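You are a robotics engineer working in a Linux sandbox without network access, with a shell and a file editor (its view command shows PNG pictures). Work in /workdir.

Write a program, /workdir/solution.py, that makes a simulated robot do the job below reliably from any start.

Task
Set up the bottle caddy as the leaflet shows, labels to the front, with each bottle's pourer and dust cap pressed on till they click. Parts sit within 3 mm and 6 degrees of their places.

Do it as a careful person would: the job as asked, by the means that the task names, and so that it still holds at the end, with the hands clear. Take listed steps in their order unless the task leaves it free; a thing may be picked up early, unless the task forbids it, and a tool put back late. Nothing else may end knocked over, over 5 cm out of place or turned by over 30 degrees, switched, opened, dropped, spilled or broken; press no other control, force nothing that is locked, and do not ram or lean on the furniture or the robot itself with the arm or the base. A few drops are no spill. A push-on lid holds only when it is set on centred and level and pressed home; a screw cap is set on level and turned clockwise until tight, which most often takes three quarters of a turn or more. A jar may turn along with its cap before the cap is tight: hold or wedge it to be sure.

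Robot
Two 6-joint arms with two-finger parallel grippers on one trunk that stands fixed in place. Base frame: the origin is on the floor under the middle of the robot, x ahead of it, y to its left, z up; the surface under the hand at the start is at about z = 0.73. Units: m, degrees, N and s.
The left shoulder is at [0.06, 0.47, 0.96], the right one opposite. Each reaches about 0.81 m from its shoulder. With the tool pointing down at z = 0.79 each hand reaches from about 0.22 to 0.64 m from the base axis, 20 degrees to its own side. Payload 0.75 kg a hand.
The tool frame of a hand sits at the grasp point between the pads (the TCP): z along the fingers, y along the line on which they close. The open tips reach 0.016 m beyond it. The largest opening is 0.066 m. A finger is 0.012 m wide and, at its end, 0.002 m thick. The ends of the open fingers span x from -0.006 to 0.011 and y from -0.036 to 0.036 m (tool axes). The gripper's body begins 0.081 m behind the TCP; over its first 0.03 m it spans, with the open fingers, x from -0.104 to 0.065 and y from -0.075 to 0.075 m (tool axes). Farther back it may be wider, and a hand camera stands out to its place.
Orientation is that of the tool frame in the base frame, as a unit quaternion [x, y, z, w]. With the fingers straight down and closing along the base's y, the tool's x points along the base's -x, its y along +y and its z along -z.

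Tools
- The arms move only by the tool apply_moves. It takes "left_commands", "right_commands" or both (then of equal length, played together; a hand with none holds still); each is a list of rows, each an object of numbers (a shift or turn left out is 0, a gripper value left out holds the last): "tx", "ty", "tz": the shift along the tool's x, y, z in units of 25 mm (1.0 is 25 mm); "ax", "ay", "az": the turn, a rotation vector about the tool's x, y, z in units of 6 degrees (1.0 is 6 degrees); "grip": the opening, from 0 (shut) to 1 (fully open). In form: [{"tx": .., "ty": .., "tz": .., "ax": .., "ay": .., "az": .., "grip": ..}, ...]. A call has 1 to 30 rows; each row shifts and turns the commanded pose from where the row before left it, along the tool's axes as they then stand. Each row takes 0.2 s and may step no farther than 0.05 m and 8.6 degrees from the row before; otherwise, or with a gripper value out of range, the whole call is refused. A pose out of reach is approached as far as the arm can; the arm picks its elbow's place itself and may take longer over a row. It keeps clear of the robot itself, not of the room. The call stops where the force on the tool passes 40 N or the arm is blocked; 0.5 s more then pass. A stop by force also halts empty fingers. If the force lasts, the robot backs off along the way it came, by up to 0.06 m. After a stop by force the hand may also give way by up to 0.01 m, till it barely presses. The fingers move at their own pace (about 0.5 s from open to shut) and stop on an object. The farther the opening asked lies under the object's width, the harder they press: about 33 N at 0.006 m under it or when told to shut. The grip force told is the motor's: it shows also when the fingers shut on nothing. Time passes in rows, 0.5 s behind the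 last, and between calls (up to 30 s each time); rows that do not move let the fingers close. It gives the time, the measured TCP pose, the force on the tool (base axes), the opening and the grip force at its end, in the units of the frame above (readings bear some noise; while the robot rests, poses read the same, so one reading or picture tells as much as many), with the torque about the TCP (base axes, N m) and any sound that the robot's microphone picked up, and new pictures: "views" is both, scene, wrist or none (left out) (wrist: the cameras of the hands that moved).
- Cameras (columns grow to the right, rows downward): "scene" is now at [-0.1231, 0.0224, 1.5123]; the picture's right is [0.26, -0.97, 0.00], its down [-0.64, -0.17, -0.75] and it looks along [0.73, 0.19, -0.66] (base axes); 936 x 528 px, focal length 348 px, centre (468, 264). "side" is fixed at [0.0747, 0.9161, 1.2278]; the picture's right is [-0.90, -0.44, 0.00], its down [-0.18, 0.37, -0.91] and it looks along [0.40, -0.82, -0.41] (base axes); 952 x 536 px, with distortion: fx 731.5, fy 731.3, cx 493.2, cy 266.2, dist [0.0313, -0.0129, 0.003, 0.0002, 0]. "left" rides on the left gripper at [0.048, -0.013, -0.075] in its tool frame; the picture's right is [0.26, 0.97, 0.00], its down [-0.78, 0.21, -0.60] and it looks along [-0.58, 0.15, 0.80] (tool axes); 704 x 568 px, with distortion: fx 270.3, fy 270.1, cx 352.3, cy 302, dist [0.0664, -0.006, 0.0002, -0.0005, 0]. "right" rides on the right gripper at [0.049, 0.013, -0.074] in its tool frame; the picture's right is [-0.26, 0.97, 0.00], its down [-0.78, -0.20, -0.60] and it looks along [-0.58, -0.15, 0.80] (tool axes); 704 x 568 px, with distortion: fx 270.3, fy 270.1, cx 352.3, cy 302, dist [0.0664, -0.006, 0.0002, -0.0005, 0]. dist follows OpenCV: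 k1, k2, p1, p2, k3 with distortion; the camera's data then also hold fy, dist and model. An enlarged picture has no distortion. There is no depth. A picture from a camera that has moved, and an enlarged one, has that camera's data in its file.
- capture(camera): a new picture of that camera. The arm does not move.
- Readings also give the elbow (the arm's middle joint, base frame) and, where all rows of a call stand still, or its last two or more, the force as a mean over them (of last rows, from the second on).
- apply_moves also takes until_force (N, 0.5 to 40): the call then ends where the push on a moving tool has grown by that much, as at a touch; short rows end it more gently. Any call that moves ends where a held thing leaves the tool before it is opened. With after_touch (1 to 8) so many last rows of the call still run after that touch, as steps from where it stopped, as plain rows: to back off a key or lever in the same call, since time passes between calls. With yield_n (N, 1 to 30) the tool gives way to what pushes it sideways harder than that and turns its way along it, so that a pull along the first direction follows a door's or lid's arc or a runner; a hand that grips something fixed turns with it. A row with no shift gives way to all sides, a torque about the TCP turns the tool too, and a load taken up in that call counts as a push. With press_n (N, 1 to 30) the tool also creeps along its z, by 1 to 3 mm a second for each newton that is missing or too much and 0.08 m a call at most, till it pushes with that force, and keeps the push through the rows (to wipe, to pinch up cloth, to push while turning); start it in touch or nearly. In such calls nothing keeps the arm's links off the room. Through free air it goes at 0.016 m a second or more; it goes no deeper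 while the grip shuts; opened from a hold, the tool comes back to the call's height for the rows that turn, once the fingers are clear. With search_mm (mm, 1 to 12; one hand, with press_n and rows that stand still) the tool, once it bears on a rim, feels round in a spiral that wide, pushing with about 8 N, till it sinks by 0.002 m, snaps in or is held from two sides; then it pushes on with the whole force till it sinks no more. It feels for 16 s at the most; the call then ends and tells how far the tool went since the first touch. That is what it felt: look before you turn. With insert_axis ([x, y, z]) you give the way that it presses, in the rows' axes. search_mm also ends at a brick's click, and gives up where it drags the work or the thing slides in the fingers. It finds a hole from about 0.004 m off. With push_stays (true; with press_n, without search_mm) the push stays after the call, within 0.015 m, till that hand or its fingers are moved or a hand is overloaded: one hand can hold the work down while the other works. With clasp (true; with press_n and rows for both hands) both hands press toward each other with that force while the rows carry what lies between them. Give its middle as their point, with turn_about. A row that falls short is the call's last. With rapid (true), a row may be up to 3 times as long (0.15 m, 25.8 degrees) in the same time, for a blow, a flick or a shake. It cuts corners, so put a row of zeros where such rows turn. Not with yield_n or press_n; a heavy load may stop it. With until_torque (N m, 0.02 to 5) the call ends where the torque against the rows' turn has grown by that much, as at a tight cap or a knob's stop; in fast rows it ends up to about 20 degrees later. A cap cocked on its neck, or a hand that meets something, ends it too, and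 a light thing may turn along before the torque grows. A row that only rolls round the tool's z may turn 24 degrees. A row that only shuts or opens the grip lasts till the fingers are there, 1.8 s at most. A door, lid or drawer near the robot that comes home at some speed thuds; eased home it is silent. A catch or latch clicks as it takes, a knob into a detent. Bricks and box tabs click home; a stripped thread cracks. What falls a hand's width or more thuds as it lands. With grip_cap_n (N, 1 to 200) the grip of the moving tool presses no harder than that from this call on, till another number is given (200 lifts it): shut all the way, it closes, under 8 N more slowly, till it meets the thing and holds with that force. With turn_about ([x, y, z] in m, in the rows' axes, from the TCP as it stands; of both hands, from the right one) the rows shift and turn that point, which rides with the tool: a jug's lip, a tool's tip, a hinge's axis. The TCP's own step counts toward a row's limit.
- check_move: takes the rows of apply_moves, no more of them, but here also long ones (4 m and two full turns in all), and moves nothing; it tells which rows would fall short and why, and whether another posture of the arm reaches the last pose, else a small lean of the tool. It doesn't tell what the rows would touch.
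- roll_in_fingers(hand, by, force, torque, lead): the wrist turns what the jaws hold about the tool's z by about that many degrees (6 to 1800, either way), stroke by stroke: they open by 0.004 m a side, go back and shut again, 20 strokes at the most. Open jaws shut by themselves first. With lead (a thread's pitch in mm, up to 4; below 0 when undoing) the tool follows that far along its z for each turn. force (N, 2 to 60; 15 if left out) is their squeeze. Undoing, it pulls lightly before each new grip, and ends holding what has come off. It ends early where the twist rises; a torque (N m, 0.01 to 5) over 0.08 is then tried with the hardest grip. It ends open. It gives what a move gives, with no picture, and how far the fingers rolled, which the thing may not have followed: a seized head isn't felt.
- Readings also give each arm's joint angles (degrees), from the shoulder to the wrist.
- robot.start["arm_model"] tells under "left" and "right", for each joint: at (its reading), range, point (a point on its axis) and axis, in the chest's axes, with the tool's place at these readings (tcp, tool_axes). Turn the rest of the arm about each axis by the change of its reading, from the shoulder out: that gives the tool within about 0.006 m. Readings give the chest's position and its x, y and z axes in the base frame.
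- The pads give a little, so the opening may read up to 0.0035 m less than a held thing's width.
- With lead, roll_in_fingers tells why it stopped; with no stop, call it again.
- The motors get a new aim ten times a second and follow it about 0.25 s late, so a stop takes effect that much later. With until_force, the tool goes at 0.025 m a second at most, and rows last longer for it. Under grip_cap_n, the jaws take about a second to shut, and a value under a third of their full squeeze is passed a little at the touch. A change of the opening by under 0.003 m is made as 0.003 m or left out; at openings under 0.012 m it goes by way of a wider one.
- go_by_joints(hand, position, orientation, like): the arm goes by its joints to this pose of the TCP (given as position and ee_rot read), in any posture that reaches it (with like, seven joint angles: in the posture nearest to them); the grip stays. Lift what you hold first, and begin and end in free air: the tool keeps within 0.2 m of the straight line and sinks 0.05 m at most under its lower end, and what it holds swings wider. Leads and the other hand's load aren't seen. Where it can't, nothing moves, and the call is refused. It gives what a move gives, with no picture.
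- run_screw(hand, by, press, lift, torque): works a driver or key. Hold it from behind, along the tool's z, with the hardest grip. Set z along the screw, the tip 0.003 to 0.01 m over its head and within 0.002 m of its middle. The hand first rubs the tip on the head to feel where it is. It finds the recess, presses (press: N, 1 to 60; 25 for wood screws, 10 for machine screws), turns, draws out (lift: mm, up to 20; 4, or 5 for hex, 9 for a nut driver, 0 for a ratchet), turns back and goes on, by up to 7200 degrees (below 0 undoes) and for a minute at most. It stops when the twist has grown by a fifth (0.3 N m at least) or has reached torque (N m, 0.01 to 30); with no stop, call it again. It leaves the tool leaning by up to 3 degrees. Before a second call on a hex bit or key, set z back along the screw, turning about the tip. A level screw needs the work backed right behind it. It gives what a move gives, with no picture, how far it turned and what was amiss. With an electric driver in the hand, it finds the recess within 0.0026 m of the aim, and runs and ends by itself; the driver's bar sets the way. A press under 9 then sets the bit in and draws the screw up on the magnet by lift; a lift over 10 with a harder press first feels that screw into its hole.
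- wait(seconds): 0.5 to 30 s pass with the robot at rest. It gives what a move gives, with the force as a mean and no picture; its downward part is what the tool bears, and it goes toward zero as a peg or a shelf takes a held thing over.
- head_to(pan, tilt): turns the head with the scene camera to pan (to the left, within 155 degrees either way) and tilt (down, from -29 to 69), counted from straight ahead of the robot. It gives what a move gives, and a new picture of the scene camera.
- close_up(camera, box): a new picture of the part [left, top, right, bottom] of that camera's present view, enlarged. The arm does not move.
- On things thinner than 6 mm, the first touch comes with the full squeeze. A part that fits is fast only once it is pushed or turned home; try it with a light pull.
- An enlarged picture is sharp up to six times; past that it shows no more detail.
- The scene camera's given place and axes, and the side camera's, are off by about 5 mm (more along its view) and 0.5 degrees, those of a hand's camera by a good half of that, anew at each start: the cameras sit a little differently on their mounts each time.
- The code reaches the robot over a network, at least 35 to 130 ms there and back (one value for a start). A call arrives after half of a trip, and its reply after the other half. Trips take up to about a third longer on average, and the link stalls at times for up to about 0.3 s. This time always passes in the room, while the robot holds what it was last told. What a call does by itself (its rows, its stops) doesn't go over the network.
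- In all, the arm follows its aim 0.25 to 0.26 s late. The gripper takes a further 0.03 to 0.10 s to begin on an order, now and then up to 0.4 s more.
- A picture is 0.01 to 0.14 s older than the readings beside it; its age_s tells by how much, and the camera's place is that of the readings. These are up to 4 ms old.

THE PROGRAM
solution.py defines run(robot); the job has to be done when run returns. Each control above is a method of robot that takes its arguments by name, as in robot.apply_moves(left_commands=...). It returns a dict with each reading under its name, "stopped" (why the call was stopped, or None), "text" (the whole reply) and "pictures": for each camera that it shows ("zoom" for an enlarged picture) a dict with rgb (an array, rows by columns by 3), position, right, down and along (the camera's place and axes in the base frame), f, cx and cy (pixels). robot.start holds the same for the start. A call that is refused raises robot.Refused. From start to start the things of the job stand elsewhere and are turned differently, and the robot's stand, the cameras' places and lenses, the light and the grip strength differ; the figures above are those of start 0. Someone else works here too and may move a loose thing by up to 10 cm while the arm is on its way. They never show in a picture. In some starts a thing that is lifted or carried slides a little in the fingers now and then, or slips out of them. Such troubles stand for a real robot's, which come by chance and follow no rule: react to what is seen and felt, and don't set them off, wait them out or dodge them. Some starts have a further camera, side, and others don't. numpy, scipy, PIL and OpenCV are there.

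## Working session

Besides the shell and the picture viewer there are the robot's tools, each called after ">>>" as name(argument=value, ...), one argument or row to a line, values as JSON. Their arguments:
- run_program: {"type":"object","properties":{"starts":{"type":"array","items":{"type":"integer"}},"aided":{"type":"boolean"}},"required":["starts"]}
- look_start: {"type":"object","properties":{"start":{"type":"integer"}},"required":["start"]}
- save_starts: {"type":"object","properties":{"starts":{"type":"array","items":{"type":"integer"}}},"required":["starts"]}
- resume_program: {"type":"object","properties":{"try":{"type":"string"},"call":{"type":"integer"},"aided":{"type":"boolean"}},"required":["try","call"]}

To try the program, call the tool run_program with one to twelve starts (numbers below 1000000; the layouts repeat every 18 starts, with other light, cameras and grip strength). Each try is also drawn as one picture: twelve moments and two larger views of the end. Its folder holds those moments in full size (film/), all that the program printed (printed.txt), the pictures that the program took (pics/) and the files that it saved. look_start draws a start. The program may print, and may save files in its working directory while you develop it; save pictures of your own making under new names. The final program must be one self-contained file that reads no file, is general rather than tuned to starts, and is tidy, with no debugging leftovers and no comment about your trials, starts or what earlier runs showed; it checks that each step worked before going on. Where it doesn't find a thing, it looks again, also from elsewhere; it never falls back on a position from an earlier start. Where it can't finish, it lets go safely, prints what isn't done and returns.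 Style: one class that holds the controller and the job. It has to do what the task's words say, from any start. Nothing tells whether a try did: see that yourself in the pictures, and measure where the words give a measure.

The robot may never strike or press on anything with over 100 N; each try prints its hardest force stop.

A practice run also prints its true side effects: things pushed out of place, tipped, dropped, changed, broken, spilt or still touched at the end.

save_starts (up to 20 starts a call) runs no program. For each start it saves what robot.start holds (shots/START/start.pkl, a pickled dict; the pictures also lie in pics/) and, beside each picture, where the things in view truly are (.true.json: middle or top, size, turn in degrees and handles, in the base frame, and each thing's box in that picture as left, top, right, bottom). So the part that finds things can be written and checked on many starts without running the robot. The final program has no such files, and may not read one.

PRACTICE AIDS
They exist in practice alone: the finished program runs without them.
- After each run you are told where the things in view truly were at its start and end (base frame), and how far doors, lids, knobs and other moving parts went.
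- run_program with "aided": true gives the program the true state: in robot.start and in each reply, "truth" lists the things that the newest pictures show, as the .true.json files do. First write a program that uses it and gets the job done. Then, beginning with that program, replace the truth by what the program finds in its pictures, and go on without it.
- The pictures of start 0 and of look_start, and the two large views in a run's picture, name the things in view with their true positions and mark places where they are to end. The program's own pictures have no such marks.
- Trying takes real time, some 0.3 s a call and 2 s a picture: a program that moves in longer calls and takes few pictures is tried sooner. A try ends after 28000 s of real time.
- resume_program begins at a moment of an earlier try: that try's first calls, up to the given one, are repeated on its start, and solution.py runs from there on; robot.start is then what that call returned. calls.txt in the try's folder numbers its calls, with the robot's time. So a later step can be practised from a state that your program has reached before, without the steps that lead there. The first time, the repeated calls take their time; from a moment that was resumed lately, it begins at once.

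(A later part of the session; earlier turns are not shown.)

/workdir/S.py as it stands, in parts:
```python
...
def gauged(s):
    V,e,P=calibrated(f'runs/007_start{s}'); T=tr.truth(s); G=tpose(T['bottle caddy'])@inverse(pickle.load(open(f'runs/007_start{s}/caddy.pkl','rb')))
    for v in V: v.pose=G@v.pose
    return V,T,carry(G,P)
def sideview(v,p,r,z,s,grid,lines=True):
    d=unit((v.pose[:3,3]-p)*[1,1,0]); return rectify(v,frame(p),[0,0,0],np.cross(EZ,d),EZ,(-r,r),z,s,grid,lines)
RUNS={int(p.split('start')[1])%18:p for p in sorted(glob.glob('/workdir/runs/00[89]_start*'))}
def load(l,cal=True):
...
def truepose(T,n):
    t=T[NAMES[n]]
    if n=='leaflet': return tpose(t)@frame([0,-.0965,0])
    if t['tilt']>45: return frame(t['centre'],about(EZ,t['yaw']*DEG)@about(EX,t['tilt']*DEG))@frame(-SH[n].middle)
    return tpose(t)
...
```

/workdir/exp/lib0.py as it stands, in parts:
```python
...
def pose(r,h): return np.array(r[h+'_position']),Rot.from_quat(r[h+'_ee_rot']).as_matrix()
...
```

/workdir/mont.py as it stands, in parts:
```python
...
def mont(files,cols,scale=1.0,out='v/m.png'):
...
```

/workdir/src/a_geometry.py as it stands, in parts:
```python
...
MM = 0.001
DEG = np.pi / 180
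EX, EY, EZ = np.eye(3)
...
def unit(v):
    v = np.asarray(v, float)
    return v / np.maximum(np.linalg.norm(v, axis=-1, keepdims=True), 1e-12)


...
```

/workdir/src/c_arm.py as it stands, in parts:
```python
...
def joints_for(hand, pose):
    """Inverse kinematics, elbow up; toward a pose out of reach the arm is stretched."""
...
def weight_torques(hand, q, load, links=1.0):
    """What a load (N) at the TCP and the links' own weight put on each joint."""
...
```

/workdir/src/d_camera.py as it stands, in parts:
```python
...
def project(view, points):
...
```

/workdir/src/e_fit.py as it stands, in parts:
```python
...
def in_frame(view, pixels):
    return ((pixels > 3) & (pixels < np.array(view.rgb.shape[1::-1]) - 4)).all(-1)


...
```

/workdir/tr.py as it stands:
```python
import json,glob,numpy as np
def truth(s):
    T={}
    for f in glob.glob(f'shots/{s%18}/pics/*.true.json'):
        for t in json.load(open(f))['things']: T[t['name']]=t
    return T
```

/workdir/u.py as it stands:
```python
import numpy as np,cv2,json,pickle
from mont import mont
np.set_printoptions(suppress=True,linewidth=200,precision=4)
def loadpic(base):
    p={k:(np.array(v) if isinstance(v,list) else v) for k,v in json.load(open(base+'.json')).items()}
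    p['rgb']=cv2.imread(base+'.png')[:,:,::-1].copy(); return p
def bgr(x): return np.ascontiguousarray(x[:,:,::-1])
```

View /workdir/v/a.png

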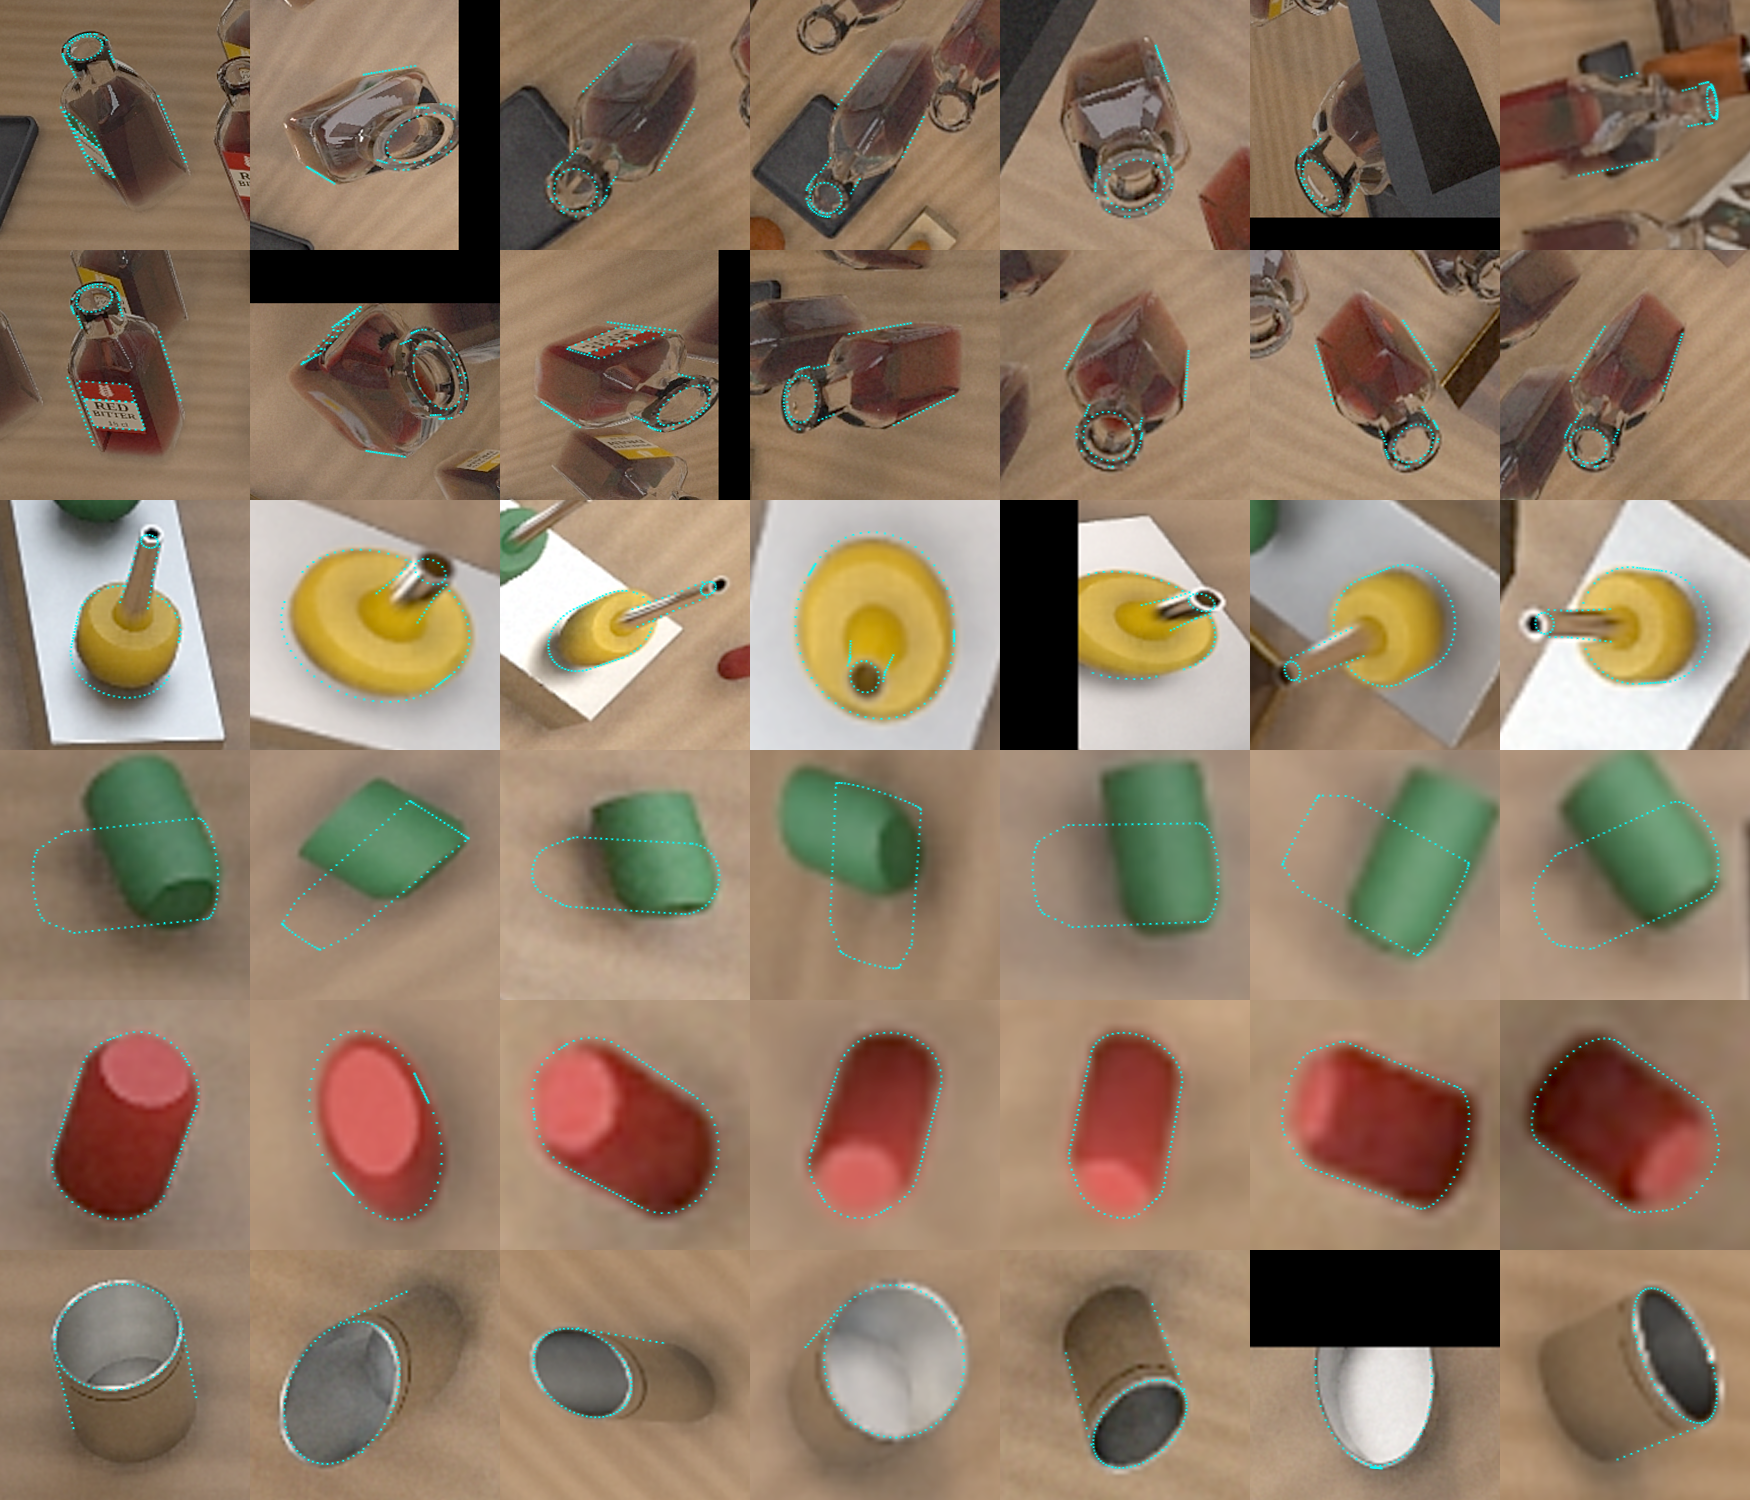

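```bash
cd /workdir && cat > exp/d5.py <<'EOF'
from S import *
X=[]
for l in range(18):
    D=pickle.load(open(RUNS[l]+'/data.pkl','rb'))
    for h,q,tr_,cmd,qr in D['log']:
        X.append((l,h=='left',q,tr_,joints_for(h,cmd),qr,weight_torques(h,q,0)))
L=np.array([x[0] for x in X]);H=np.array([x[1] for x in X]);Q,TR,A,R,W=[np.array([x[k] for x in X]) for k in range(2,7)]
print('miss now',np.round(np.std((R-Q)/DEG,axis=0),3),np.round(np.mean((R-Q)/DEG,axis=0),3))
for j in range(6):
    y=(R-A)[:,j]/DEG; M=np.c_[np.ones(len(y)),W[:,j],-TR[:,j],-TR[:,j]*abs(W[:,j])]
    c=np.linalg.lstsq(M,y,rcond=1e-6)[0]; r=y-M@c
    per=[];rr=[]
    for l in range(18):
        for h in(0,1):
            m=(L==l)&(H==h); M2=np.c_[M[m,:2]@c[:2],M[m,2:]@c[2:]]; k=np.linalg.lstsq(M2,y[m],rcond=None)[0]; per.append(k); rr+=list(y[m]-M2@k)
    print(j,np.round(c,3),'res',r.std().round(3),'per-start',np.round(np.std(per,axis=0),2),np.std(rr).round(3),'by posture',r.reshape(18,-1).mean(0).std().round(3),'within',r.reshape(18,-1).std(0).mean().round(3))
EOF
./py exp/d5.py; cat exp/e3.py; cat runs/006_start11/printed.txt | head -50
```

```text
miss now [0.166 0.259 0.465 0.237 0.285 0.346] [ 0.003  0.119 -0.243  0.001  0.039  0.002]
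0 [0.003 0.    0.16  0.   ] res 0.165 per-start [20.07  0.17] 0.15 by posture 0.13 within 0.091
1 [-0.036  0.211  0.556  0.082] res 0.244 per-start [0.04 0.06] 0.225 by posture 0.138 within 0.179
2 [ 2.103 -0.523  1.651 -0.348] res 0.434 per-start [0.4  0.28] 0.418 by posture 0.226 within 0.313
3 [0.001 0.697 0.097 0.074] res 0.228 per-start [0.19 0.43] 0.218 by posture 0.082 within 0.181
4 [ 0.071  0.709  0.208 -0.295] res 0.275 per-start [0.46 0.4 ] 0.254 by posture 0.135 within 0.217
5 [0.002 0.    0.172 0.   ] res 0.345 per-start [37.01  0.37] 0.328 by posture 0.218 within 0.246
def run(robot):
    c=Ctl(robot); h='right'
    def show(tag,out):
        out=np.array(out); print(tag)
        for n,col in zip(['x','y','z','q1','q2','q3','q4','q5','q6'],(out-out[0]).T):
            if abs(col).max()>.15: print('  ',n,' '.join('%d'%round(v*10) for v in col))
    def rd(): return np.r_[pose(c.r,h)[0]*1000,np.degrees(qread(c.r,h))]
    for tag,d,w,n in [('y .25mm',[0,.25,0],[0,0,0],30),('x .25mm',[.25,0,0],[0,0,0],30),('z -.25',[0,0,-.25],[0,0,0],30),('roll .1',[0,0,0],[0,0,.1],30),('pitch .1',[0,0,0],[0,.1,0],30),('roll .35',[0,0,0],[0,0,.35],20),('y 1mm',[0,1,0],[0,0,0],20)]:
        p=np.array([.65,-.47,.96]);R=tool(0,20); c.joints(h,p-[.03,0,-.03],R); c.joints(h,p,R); c.move(h,p,R,still=2); out=[rd()]
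        for i in range(n):
            p=p+np.array(d)*.001; R=R@Rot.from_rotvec(np.radians(w)).as_matrix(); c.move(h,p,R); out.append(rd())
        show(tag,out)
    for j,st in[(4,.1),(4,.3),(3,.2),(2,.1),(1,.1),(0,.05)]:
        p=np.array([.65,-.47,.96]);R=tool(0,20); c.joints(h,p-[.03,0,-.03],R); c.joints(h,p,R); c.move(h,p,R,still=2); out=[rd()]; q=ik(h,p,R)
        for i in range(25):
            q[j]+=np.radians(st); jmove(c,{h:[q,q]}); out.append(rd())
        show('joint %d %.2f'%(j+1,st),out)
y .25mm
   x 0 0 0 3 8 8 8 8 8 8 8 8 8 10 11 11 11 11 13 13 13 13 13 13 13 16 22 22 22 25 25
   y 0 0 0 2 1 1 1 1 1 1 1 1 1 1 1 1 1 1 8 8 8 8 8 8 8 16 24 24 28 28 28
   z 0 0 0 -10 -10 -9 -9 -9 -9 -9 -10 -10 -10 -5 -5 -5 -5 -5 -4 -4 -4 -4 -4 -4 -4 5 9 9 9 9 9
   q1 0 0 0 0 0 0 0 0 0 0 0 0 0 0 0 0 0 0 1 1 1 1 1 1 1 2 3 3 3 3 3
   q2 0 0 0 2 2 2 2 2 2 2 2 2 2 2 2 2 2 2 2 2 2 2 2 2 2 2 3 3 3 3 3
   q3 0 0 0 -1 -2 -2 -2 -2 -2 -2 -1 -1 -1 -2 -2 -2 -2 -2 -2 -2 -2 -2 -2 -2 -2 -4 -6 -6 -7 -7 -7
   q5 0 0 0 0 -1 -2 -2 -2 -2 -2 -2 -2 -2 -2 -2 -2 -2 -2 -2 -2 -2 -2 -2 -2 -2 -1 0 0 0 0 0
   q6 0 0 0 0 0 0 0 0 0 0 0 0 0 0 0 0 0 0 0 0 0 0 0 0 0 1 2 2 3 3 3
x .25mm
   x 0 0 2 2 6 14 14 25 26 36 36 48 48 48 48 54 55 55 55 61 64 64 64 64 64 64 77 79 79 79 79
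   y 0 0 0 0 1 -1 -1 -2 -2 -1 -2 -3 -3 -3 -3 -3 -3 -3 -3 -3 -3 -3 -3 -3 -3 -3 -4 -1 -1 -1 -1
   z 0 0 1 1 4 6 6 3 3 6 3 -2 -2 -2 -2 -8 -7 -7 -7 -1 -2 -2 -2 -2 -2 -2 -8 -2 -2 -2 -7
   q2 0 0 1 1 1 2 2 4 4 7 7 10 10 10 10 12 12 12 12 14 14 14 14 14 14 14 17 17 17 17 18
   q3 0 0 0 0 -1 -3 -3 -6 -6 -12 -12 -15 -15 -15 -15 -18 -18 -18 -18 -22 -23 -23 -23 -23 -23 -23 -27 -29 -29 -29 -29
   q5 0 0 -1 -1 -1 -1 -1 -1 -1 2 2 3 3 3 3 4 4 4 4 6 6 6 6 6 6 6 7 8 8 8 8
z -.25
   x 0 1 4 8 11 11 11 11 11 11 14 17 17 18 18 18 18 28 29 29 25 24 24 24 21 21 21 21 23 23 24
   y 0 0 0 -4 -4 -4 -4 -4 -4 -4 -2 -2 -2 -2 -2 -2 -2 -2 -3 -3 -6 -6 -6 -6 -3 -3 -3 -3 -3 -3 -3
   z 0 0 1 2 3 3 3 3 3 3 4 4 4 4 4 4 4 -2 -2 -2 -19 -21 -21 -22 -29 -29 -30 -30 -30 -30 -32
   q3 0 0 0 -1 0 0 0 0 0 0 0 0 0 0 0 0 0 -1 -1 -1 2 3 3 3 4 4 4 4 4 4 5
   q5 0 0 -1 -2 -3 -3 -3 -3 -3 -3 -4 -5 -5 -5 -5 -5 -5 -8 -8 -8 -10 -10 -10 -10 -12 -12 -12 -12 -12 -12 -14
roll .1
   x 0 0 8 13 13 13 13 13 13 13 13 13 13 13 13 13 12 23 23 23 23 24 24 14 13 13 13 9 9 9 9
   y 0 0 -2 -2 -2 -2 -2 -2 -2 -2 -2 -2 -2 -2 -2 -2 -2 -1 -1 -1 -1 -2 -2 -2 -2 -2 -2 -5 -5 -5 -5
   z 0 0 2 4 4 4 4 4 4 4 4 4 -2 3 3 3 5 11 11 11 11 11 11 -6 -8 -8 -8 -9 -9 -9 -9
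   q2 0 0 0 0 0 0 0 0 0 0 0 0 1 2 2 2 2 2 2 2 2 2 2 2 2 2 2 2 2 2 2
   q3 0 0 0 0 0 0 0 0 0 0 0 0 -1 -4 -4 -4 -5 -5 -5 -5 -5 -5 -5 -3 -2 -2 -2 -2 -2 -2 -2
   q5 0 0 -2 -4 -4 -4 -4 -4 -4 -4 -4 -4 -3 1 1 1 2 -2 -2 -2 -2 -2 -2 -2 -2 -2 -2 -1 -1 -1 -1
   q6 0 0 2 2 2 5 5 7 8 8 10 10 10 13 13 13 13 15 18 18 18 21 21 25 25 25 25 29 29 29 29
pitch .1
   x 0 0 0 0 10 10 11 11 10 5 4 4 4 4 4 7 7 7 7 7 7 -3 -3 -3 7 7 8 21 14 13 15
   y 0 0 0 0 1 1 1 1 2 0 0 0 0 0 0 0 0 0 0 0 0 1 1 1 1 1 3 2 0 0 1
   z 0 0 0 0 5 5 5 5 5 1 1 1 1 1 1 0 1 1 1 1 1 -2 -2 -2 1 0 -5 2 -1 0 4
   q2 0 0 0 0 3 3 4 4 3 6 7 7 7 7 7 12 12 12 12 12 12 16 16 16 18 18 20 23 26 27 27
   q3 0 0 0 0 -8 -8 -8 -8 -8 -13 -14 -14 -14 -14 -14 -25 -25 -25 -25 -25 -25 -31 -31 -31 -37 -37 -39 -45 -52 -53 -54
   q5 0 0 0 0 5 5 5 5 5 14 14 14 14 14 14 25 26 26 26 26 26 35 35 35 38 38 40 43 52 53 55
roll .35
   x 0 0 0 0 0 0 8 20 19 31 31 31 31 31 32 32 32 32 32 32 32
   y 0 0 0 0 0 0 -3 -2 -3 -1 -2 -2 -3 -3 -4 -4 -5 -5 -5 -5 3
   z 0 0 1 1 1 1 2 6 11 19 19 19 19 19 19 19 19 19 19 19 19
   q2 0 0 0 0 0 0 1 2 2 2 2 2 2 2 2 2 2 2 2 2 2
   q3 0 0 0 0 0 0 -2 -4 -6 -7 -6 -6 -6 -6 -7 -7 -7 -7 -7 -7 -7
   q4 0 0 0 0 0 0 0 0 0 0 0 -1 -1 -1 -1 -1 -1 -1 -2 -2 1
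   q5 0 0 0 0 0 0 0 -2 1 -2 -3 -3 -3 -3 -3 -3 -3 -3 -3 -3 -3
   q6 0 0 3 7 10 12 16 20 25 28 32 35 39 43 47 50 54 58 62 65 66
y 1mm
   x 0 0 0 12 12 14 14 14 13 13 14 14 13 13 13 13 10 13 13 13 12
   y 0 2 2 10 19 33 38 43 62 62 76 78 94 100 107 117 126 146 153 161 177
   z 0 -6 -6 -2 -3 -5 -5 -4 -2 -2 -2 -2 -1 -3 -4 -4 -3 9 7 9 7
```

```bash
cd /workdir && cat runs/006_start11/printed.txt | tail -n +51 | grep -v '^   [xyz] '; ./py -c "
from S import *
import pickle
s=pickle.load(open('shots/3/start.pkl','rb')); print(s['text'][:1500])
for l in(1,2):
  D=pickle.load(open(RUNS[l]+'/data.pkl','rb'))
  print(np.round([(qr-q)/DEG for h,q,t,c,qr in D['log'][:18]],1).T); print(np.round([t for h,q,t,c,qr in D['log'][:18]],1).T) if l==1 else 0
"
```

```text
   q1 0 0 0 1 1 3 4 4 6 6 8 8 10 10 11 12 13 15 16 17 19
   q2 0 1 1 3 3 3 3 3 3 3 3 3 3 3 3 3 3 3 3 3 3
   q3 0 -1 -1 -4 -4 -4 -4 -4 -4 -4 -4 -4 -4 -5 -5 -5 -4 -6 -6 -6 -7
   q4 0 0 0 -1 -1 -2 -2 -2 -3 -3 -4 -4 -4 -4 -5 -5 -5 -6 -6 -7 -7
   q5 0 0 0 0 0 0 0 0 0 0 0 0 0 0 0 0 1 2 2 2 2
   q6 0 0 0 0 1 3 4 5 6 6 8 8 10 11 12 13 13 16 17 18 20
joint 5 0.10
   q2 0 0 0 0 0 0 0 2 3 3 3 3 3 4 4 4 4 4 4 5 5 5 5 5 5 5
   q3 0 0 0 0 0 0 0 -5 -5 -4 -4 -4 -5 -5 -5 -6 -6 -6 -7 -8 -8 -8 -8 -8 -9 -9
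   q5 0 -1 -1 -2 -2 -2 -2 7 7 5 5 5 12 12 12 12 12 12 19 19 19 19 19 19 26 26
joint 5 0.30
   q2 0 1 1 2 2 2 2 2 2 3 3 3 3 2 3 2 2 3 3 3 3 3 4 4 4 4
   q3 0 -1 -1 -2 -2 -3 -4 -4 -5 -3 -2 -3 -2 -2 -2 -2 -2 -4 -4 -4 -5 -5 -6 -7 -6 -6
   q5 0 2 2 3 10 10 16 16 23 21 27 27 31 38 39 42 44 51 51 57 59 59 65 65 69 74
joint 4 0.20
   q2 0 0 0 0 0 0 0 0 1 1 1 1 1 1 1 2 3 3 3 3 3 3 3 3 3 2
   q3 0 0 -1 -1 -1 -1 -1 -1 -3 -3 -3 -3 -3 -3 -3 -4 -4 -4 -4 -4 -4 -4 -4 -4 -4 -4
   q4 0 0 0 6 6 11 12 12 12 17 17 17 23 23 28 29 30 35 35 35 40 40 45 45 45 50
   q5 0 0 -1 -1 -1 -1 -1 -1 -2 -2 -2 -2 -5 -5 -4 -3 -6 -7 -7 -7 -7 -7 -7 -7 -7 -6
   q6 0 0 0 0 0 0 0 0 0 -1 -1 -1 -1 -1 -1 -1 -1 -1 -1 -1 -1 -1 -1 -1 -1 -2
joint 3 0.10
   q2 0 0 0 0 0 1 1 1 1 2 2 2 2 2 2 2 2 2 2 2 2 2 2 2 2 2
   q3 0 -1 -1 -1 1 1 1 1 4 4 4 6 9 9 12 12 13 19 19 19 20 20 20 24 24 24
   q5 0 0 -2 -2 -1 2 0 0 -4 0 0 -3 -2 -2 -2 -2 -3 -6 -4 -4 -5 -5 -5 -6 -6 -6
joint 2 0.10
   q2 0 0 0 2 2 2 4 6 6 7 9 9 12 12 12 15 15 16 16 18 18 19 19 19 21 21
   q3 0 0 0 0 0 0 0 -1 -1 -1 -1 -1 0 0 -1 0 -1 0 -1 0 -1 1 2 2 2 2
   q5 0 0 -2 -2 -2 -2 -3 0 0 -2 -2 -4 -3 -3 -5 -4 -4 -4 -6 -5 -5 -7 -7 -7 -7 -7
joint 1 0.05
   q1 0 0 0 0 0 1 1 2 2 2 3 4 4 4 6 6 7 7 7 7 7 8 9 9 9 10
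   q2 0 1 1 1 1 1 1 4 4 5 5 5 5 5 5 5 5 5 5 5 5 5 5 5 5 5
   q3 0 0 0 0 0 0 0 -6 -6 -7 -7 -7 -7 -7 -7 -7 -7 -7 -6 -6 -6 -6 -5 -3 -3 -3
   q5 0 0 0 0 0 0 0 2 3 3 3 3 3 3 3 3 -2 -2 -2 -2 -2 -2 -3 -4 -4 -2
time_s: 0.0
left_position: [0.3248, 0.1427, 1.0454]
left_ee_rot: [0.0, 1.0, 0.005, -0.004]
left_force: [-0.6, -0.1, -0.4]
left_moment: [-0.01, -0.01, -0.02]
left_finger_gap: 0.066
left_grasp_force: 0.0
left_joint angles: [51.0, 12.6, 0.0, 76.4, 0.0, 91.8, 51.0]
left_elbow: [0.138, 0.3739, 1.24]
right_position: [0.3353, -0.1151, 1.0387]
right_ee_rot: [0.0, 1.0, -0.006, -0.004]
right_force: [-0.9, -0.5, -0.2]
right_moment: [-0.08, 0.01, -0.02]
right_finger_gap: 0.066
right_grasp_force: 0.0
right_joint angles: [52.2, 18.6, 0.0, 68.9, 0.0, 93.3, 52.2]
right_elbow: [0.153, -0.35, 1.225]
chest position: [-0.0001, 0.0001, 0.9599]
chest axes: [[1.0, 0.0, 0.0], [0.0, 1.0, 0.0], [0.0, 0.0, 1.0]]
head pan, tilt: [0.5, 50.7]
[[ 0.1  0.  -0.  -0.1  0.1 -0.  -0.   0.1  0.1 -0.   0.1  0.2 -0.   0.2 -0.1 -0.2 -0.1 -0.5]
 [-0.1  0.3 -0.2 -0.1  0.3  0.2  0.1  0.5  0.3  0.2  0.2  0.1  0.2 -0.1  0.5  0.3  0.2 -0.3]
 [-0.  -0.2  0.3  0.5 -0.2 -0.3 -0.6 -0.7 -0.9 -0.3 -0.1 -0.2 -0.5  0.1 -0.8 -0.2 -0.6 -0.1]
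 [ 0.   0.1  0.1  0.6  0.1 -0.3 -0.1  0.1  0.1  0.  -0.5 -0.2 -0.1 -0.2  0.   0.1 -0.1 -0.2]
 [ 0.1  0.  -0.1 -0.2 -0.  -0.2  0.1  0.3  0.   0.  -0.1 -0.3  0.3 -0.4  0.5 -0.1  0.3  0.2]
 [-0.3 -0.3 -0.  -0.7 -0.2  0.4  0.4  0.3  0.5  0.2  0.3  0.5 -0.3  0.2 -0.3 -0.3 -0.2 -0.6]]
[[-1. -1. -1. -1. -1. -1. -1.  1. -1.  1.  1. -1.  1. -1. -1.  1.  1.  1.]
 [ 1. -1.  1.  1. -1. -1.  1. -1.  1. -1. -1. -1.  1.  1. -1. -1.  1. -1.]
 [-1.  1. -1.  1.  1.  1. -1.  1. -1.  1.  1.  1. -1. -1.  1.  1. -1.  1.]
 [-1. -1.  1.  1. -1.  1. -1. -1.  1.  1. -1.  1. -1. -1. -1. -1. -1. -1.]
 [-1. -1.  1. -1. -1. -1.  1. -1. -1. -1. -1. -1.  1.  1.  1. -1.  1.  1.]
 [ 1. -1. -1. -1. -1.  1.  1.  1.  1.  1. -1. -1. -1.  1.  1.  1. -1.  1.]]
[[-0.  -0.1  0.  -0.1  0.  -0.2  0.   0.1  0.1  0.   0.2  0.1 -0.   0.   0.1 -0.1 -0.  -0.4]
 [-0.1  0.1 -0.1 -0.1  0.3  0.2 -0.3  0.1  0.2  0.   0.2 -0.   0.2  0.3  0.2  0.3  0.3 -0.1]
 [ 0.1 -0.2  0.2 -0.1 -0.2 -0.2  0.5 -0.  -0.5 -0.1 -0.2 -0.1 -0.5 -0.6 -0.4 -0.5 -0.7 -0. ]
 [ 0.   0.4 -0.  -0.1  0.2 -0.3  0.1  0.   0.2  0.2 -0.5 -0.2  0.1 -0.  -0.1  0.3 -0.1 -0.1]
 [ 0.1 -0.1 -0.3  0.1  0.  -0.1 -0.2  0.   0.   0.  -0.2 -0.1  0.3  0.3  0.1  0.   0.4 -0.1]
 [-0.2 -1.   0.   0.3  0.   0.6  0.5  0.1  0.1  0.1  0.6  0.5 -0.1 -0.1  0.  -0.7 -0.2 -0.7]]
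```

```bash
cd /workdir && ./py -c "
from S import *
V,T,P=gauged(3); ims=[]
for v in V: v.screens=[]
for n,r,z in [('green pourer',24,(80,4)),('yellow pourer',24,(80,4)),('red cap',24,(50,-26)),('red bottle',24,(140,64))]:
    p=truepose(T,n)[:3,3]; mid=p+EZ*np.mean(z)*MM; c=[]
    for i,v in enumerate(V):
        d=v.pose[:3,3]-mid
        if in_frame(v,project(v,mid)): c.append((v.focal[0]/np.linalg.norm(d)/1000,np.degrees(np.arcsin(unit(d)[2])),i))
    c=sorted([x for x in c if x[0]>2.5],key=lambda x:x[1])[:6]; print(n,np.round(c,1).tolist())
    ims+=[sideview(V[i],p,r,z,6,5,False) for _,_,i in c]+[np.zeros((9,9,3),np.uint8)]*(6-len(c))
mont(ims,6,1,'v/a.png')"
```

```text
green pourer []
yellow pourer [[7.2, 52.3, 126.0], [6.7, 57.4, 128.0], [6.0, 74.2, 132.0], [5.9, 75.7, 124.0], [5.9, 78.5, 130.0]]
red cap [[7.2, 54.9, 138.0], [4.7, 66.4, 130.0], [6.5, 73.1, 142.0], [6.4, 75.0, 134.0], [6.4, 77.1, 140.0]]
red bottle [[3.5, 50.2, 82.0], [2.6, 53.5, 100.0], [3.3, 53.9, 84.0], [2.9, 63.7, 94.0], [3.1, 74.1, 80.0], [3.1, 75.2, 88.0]]
```

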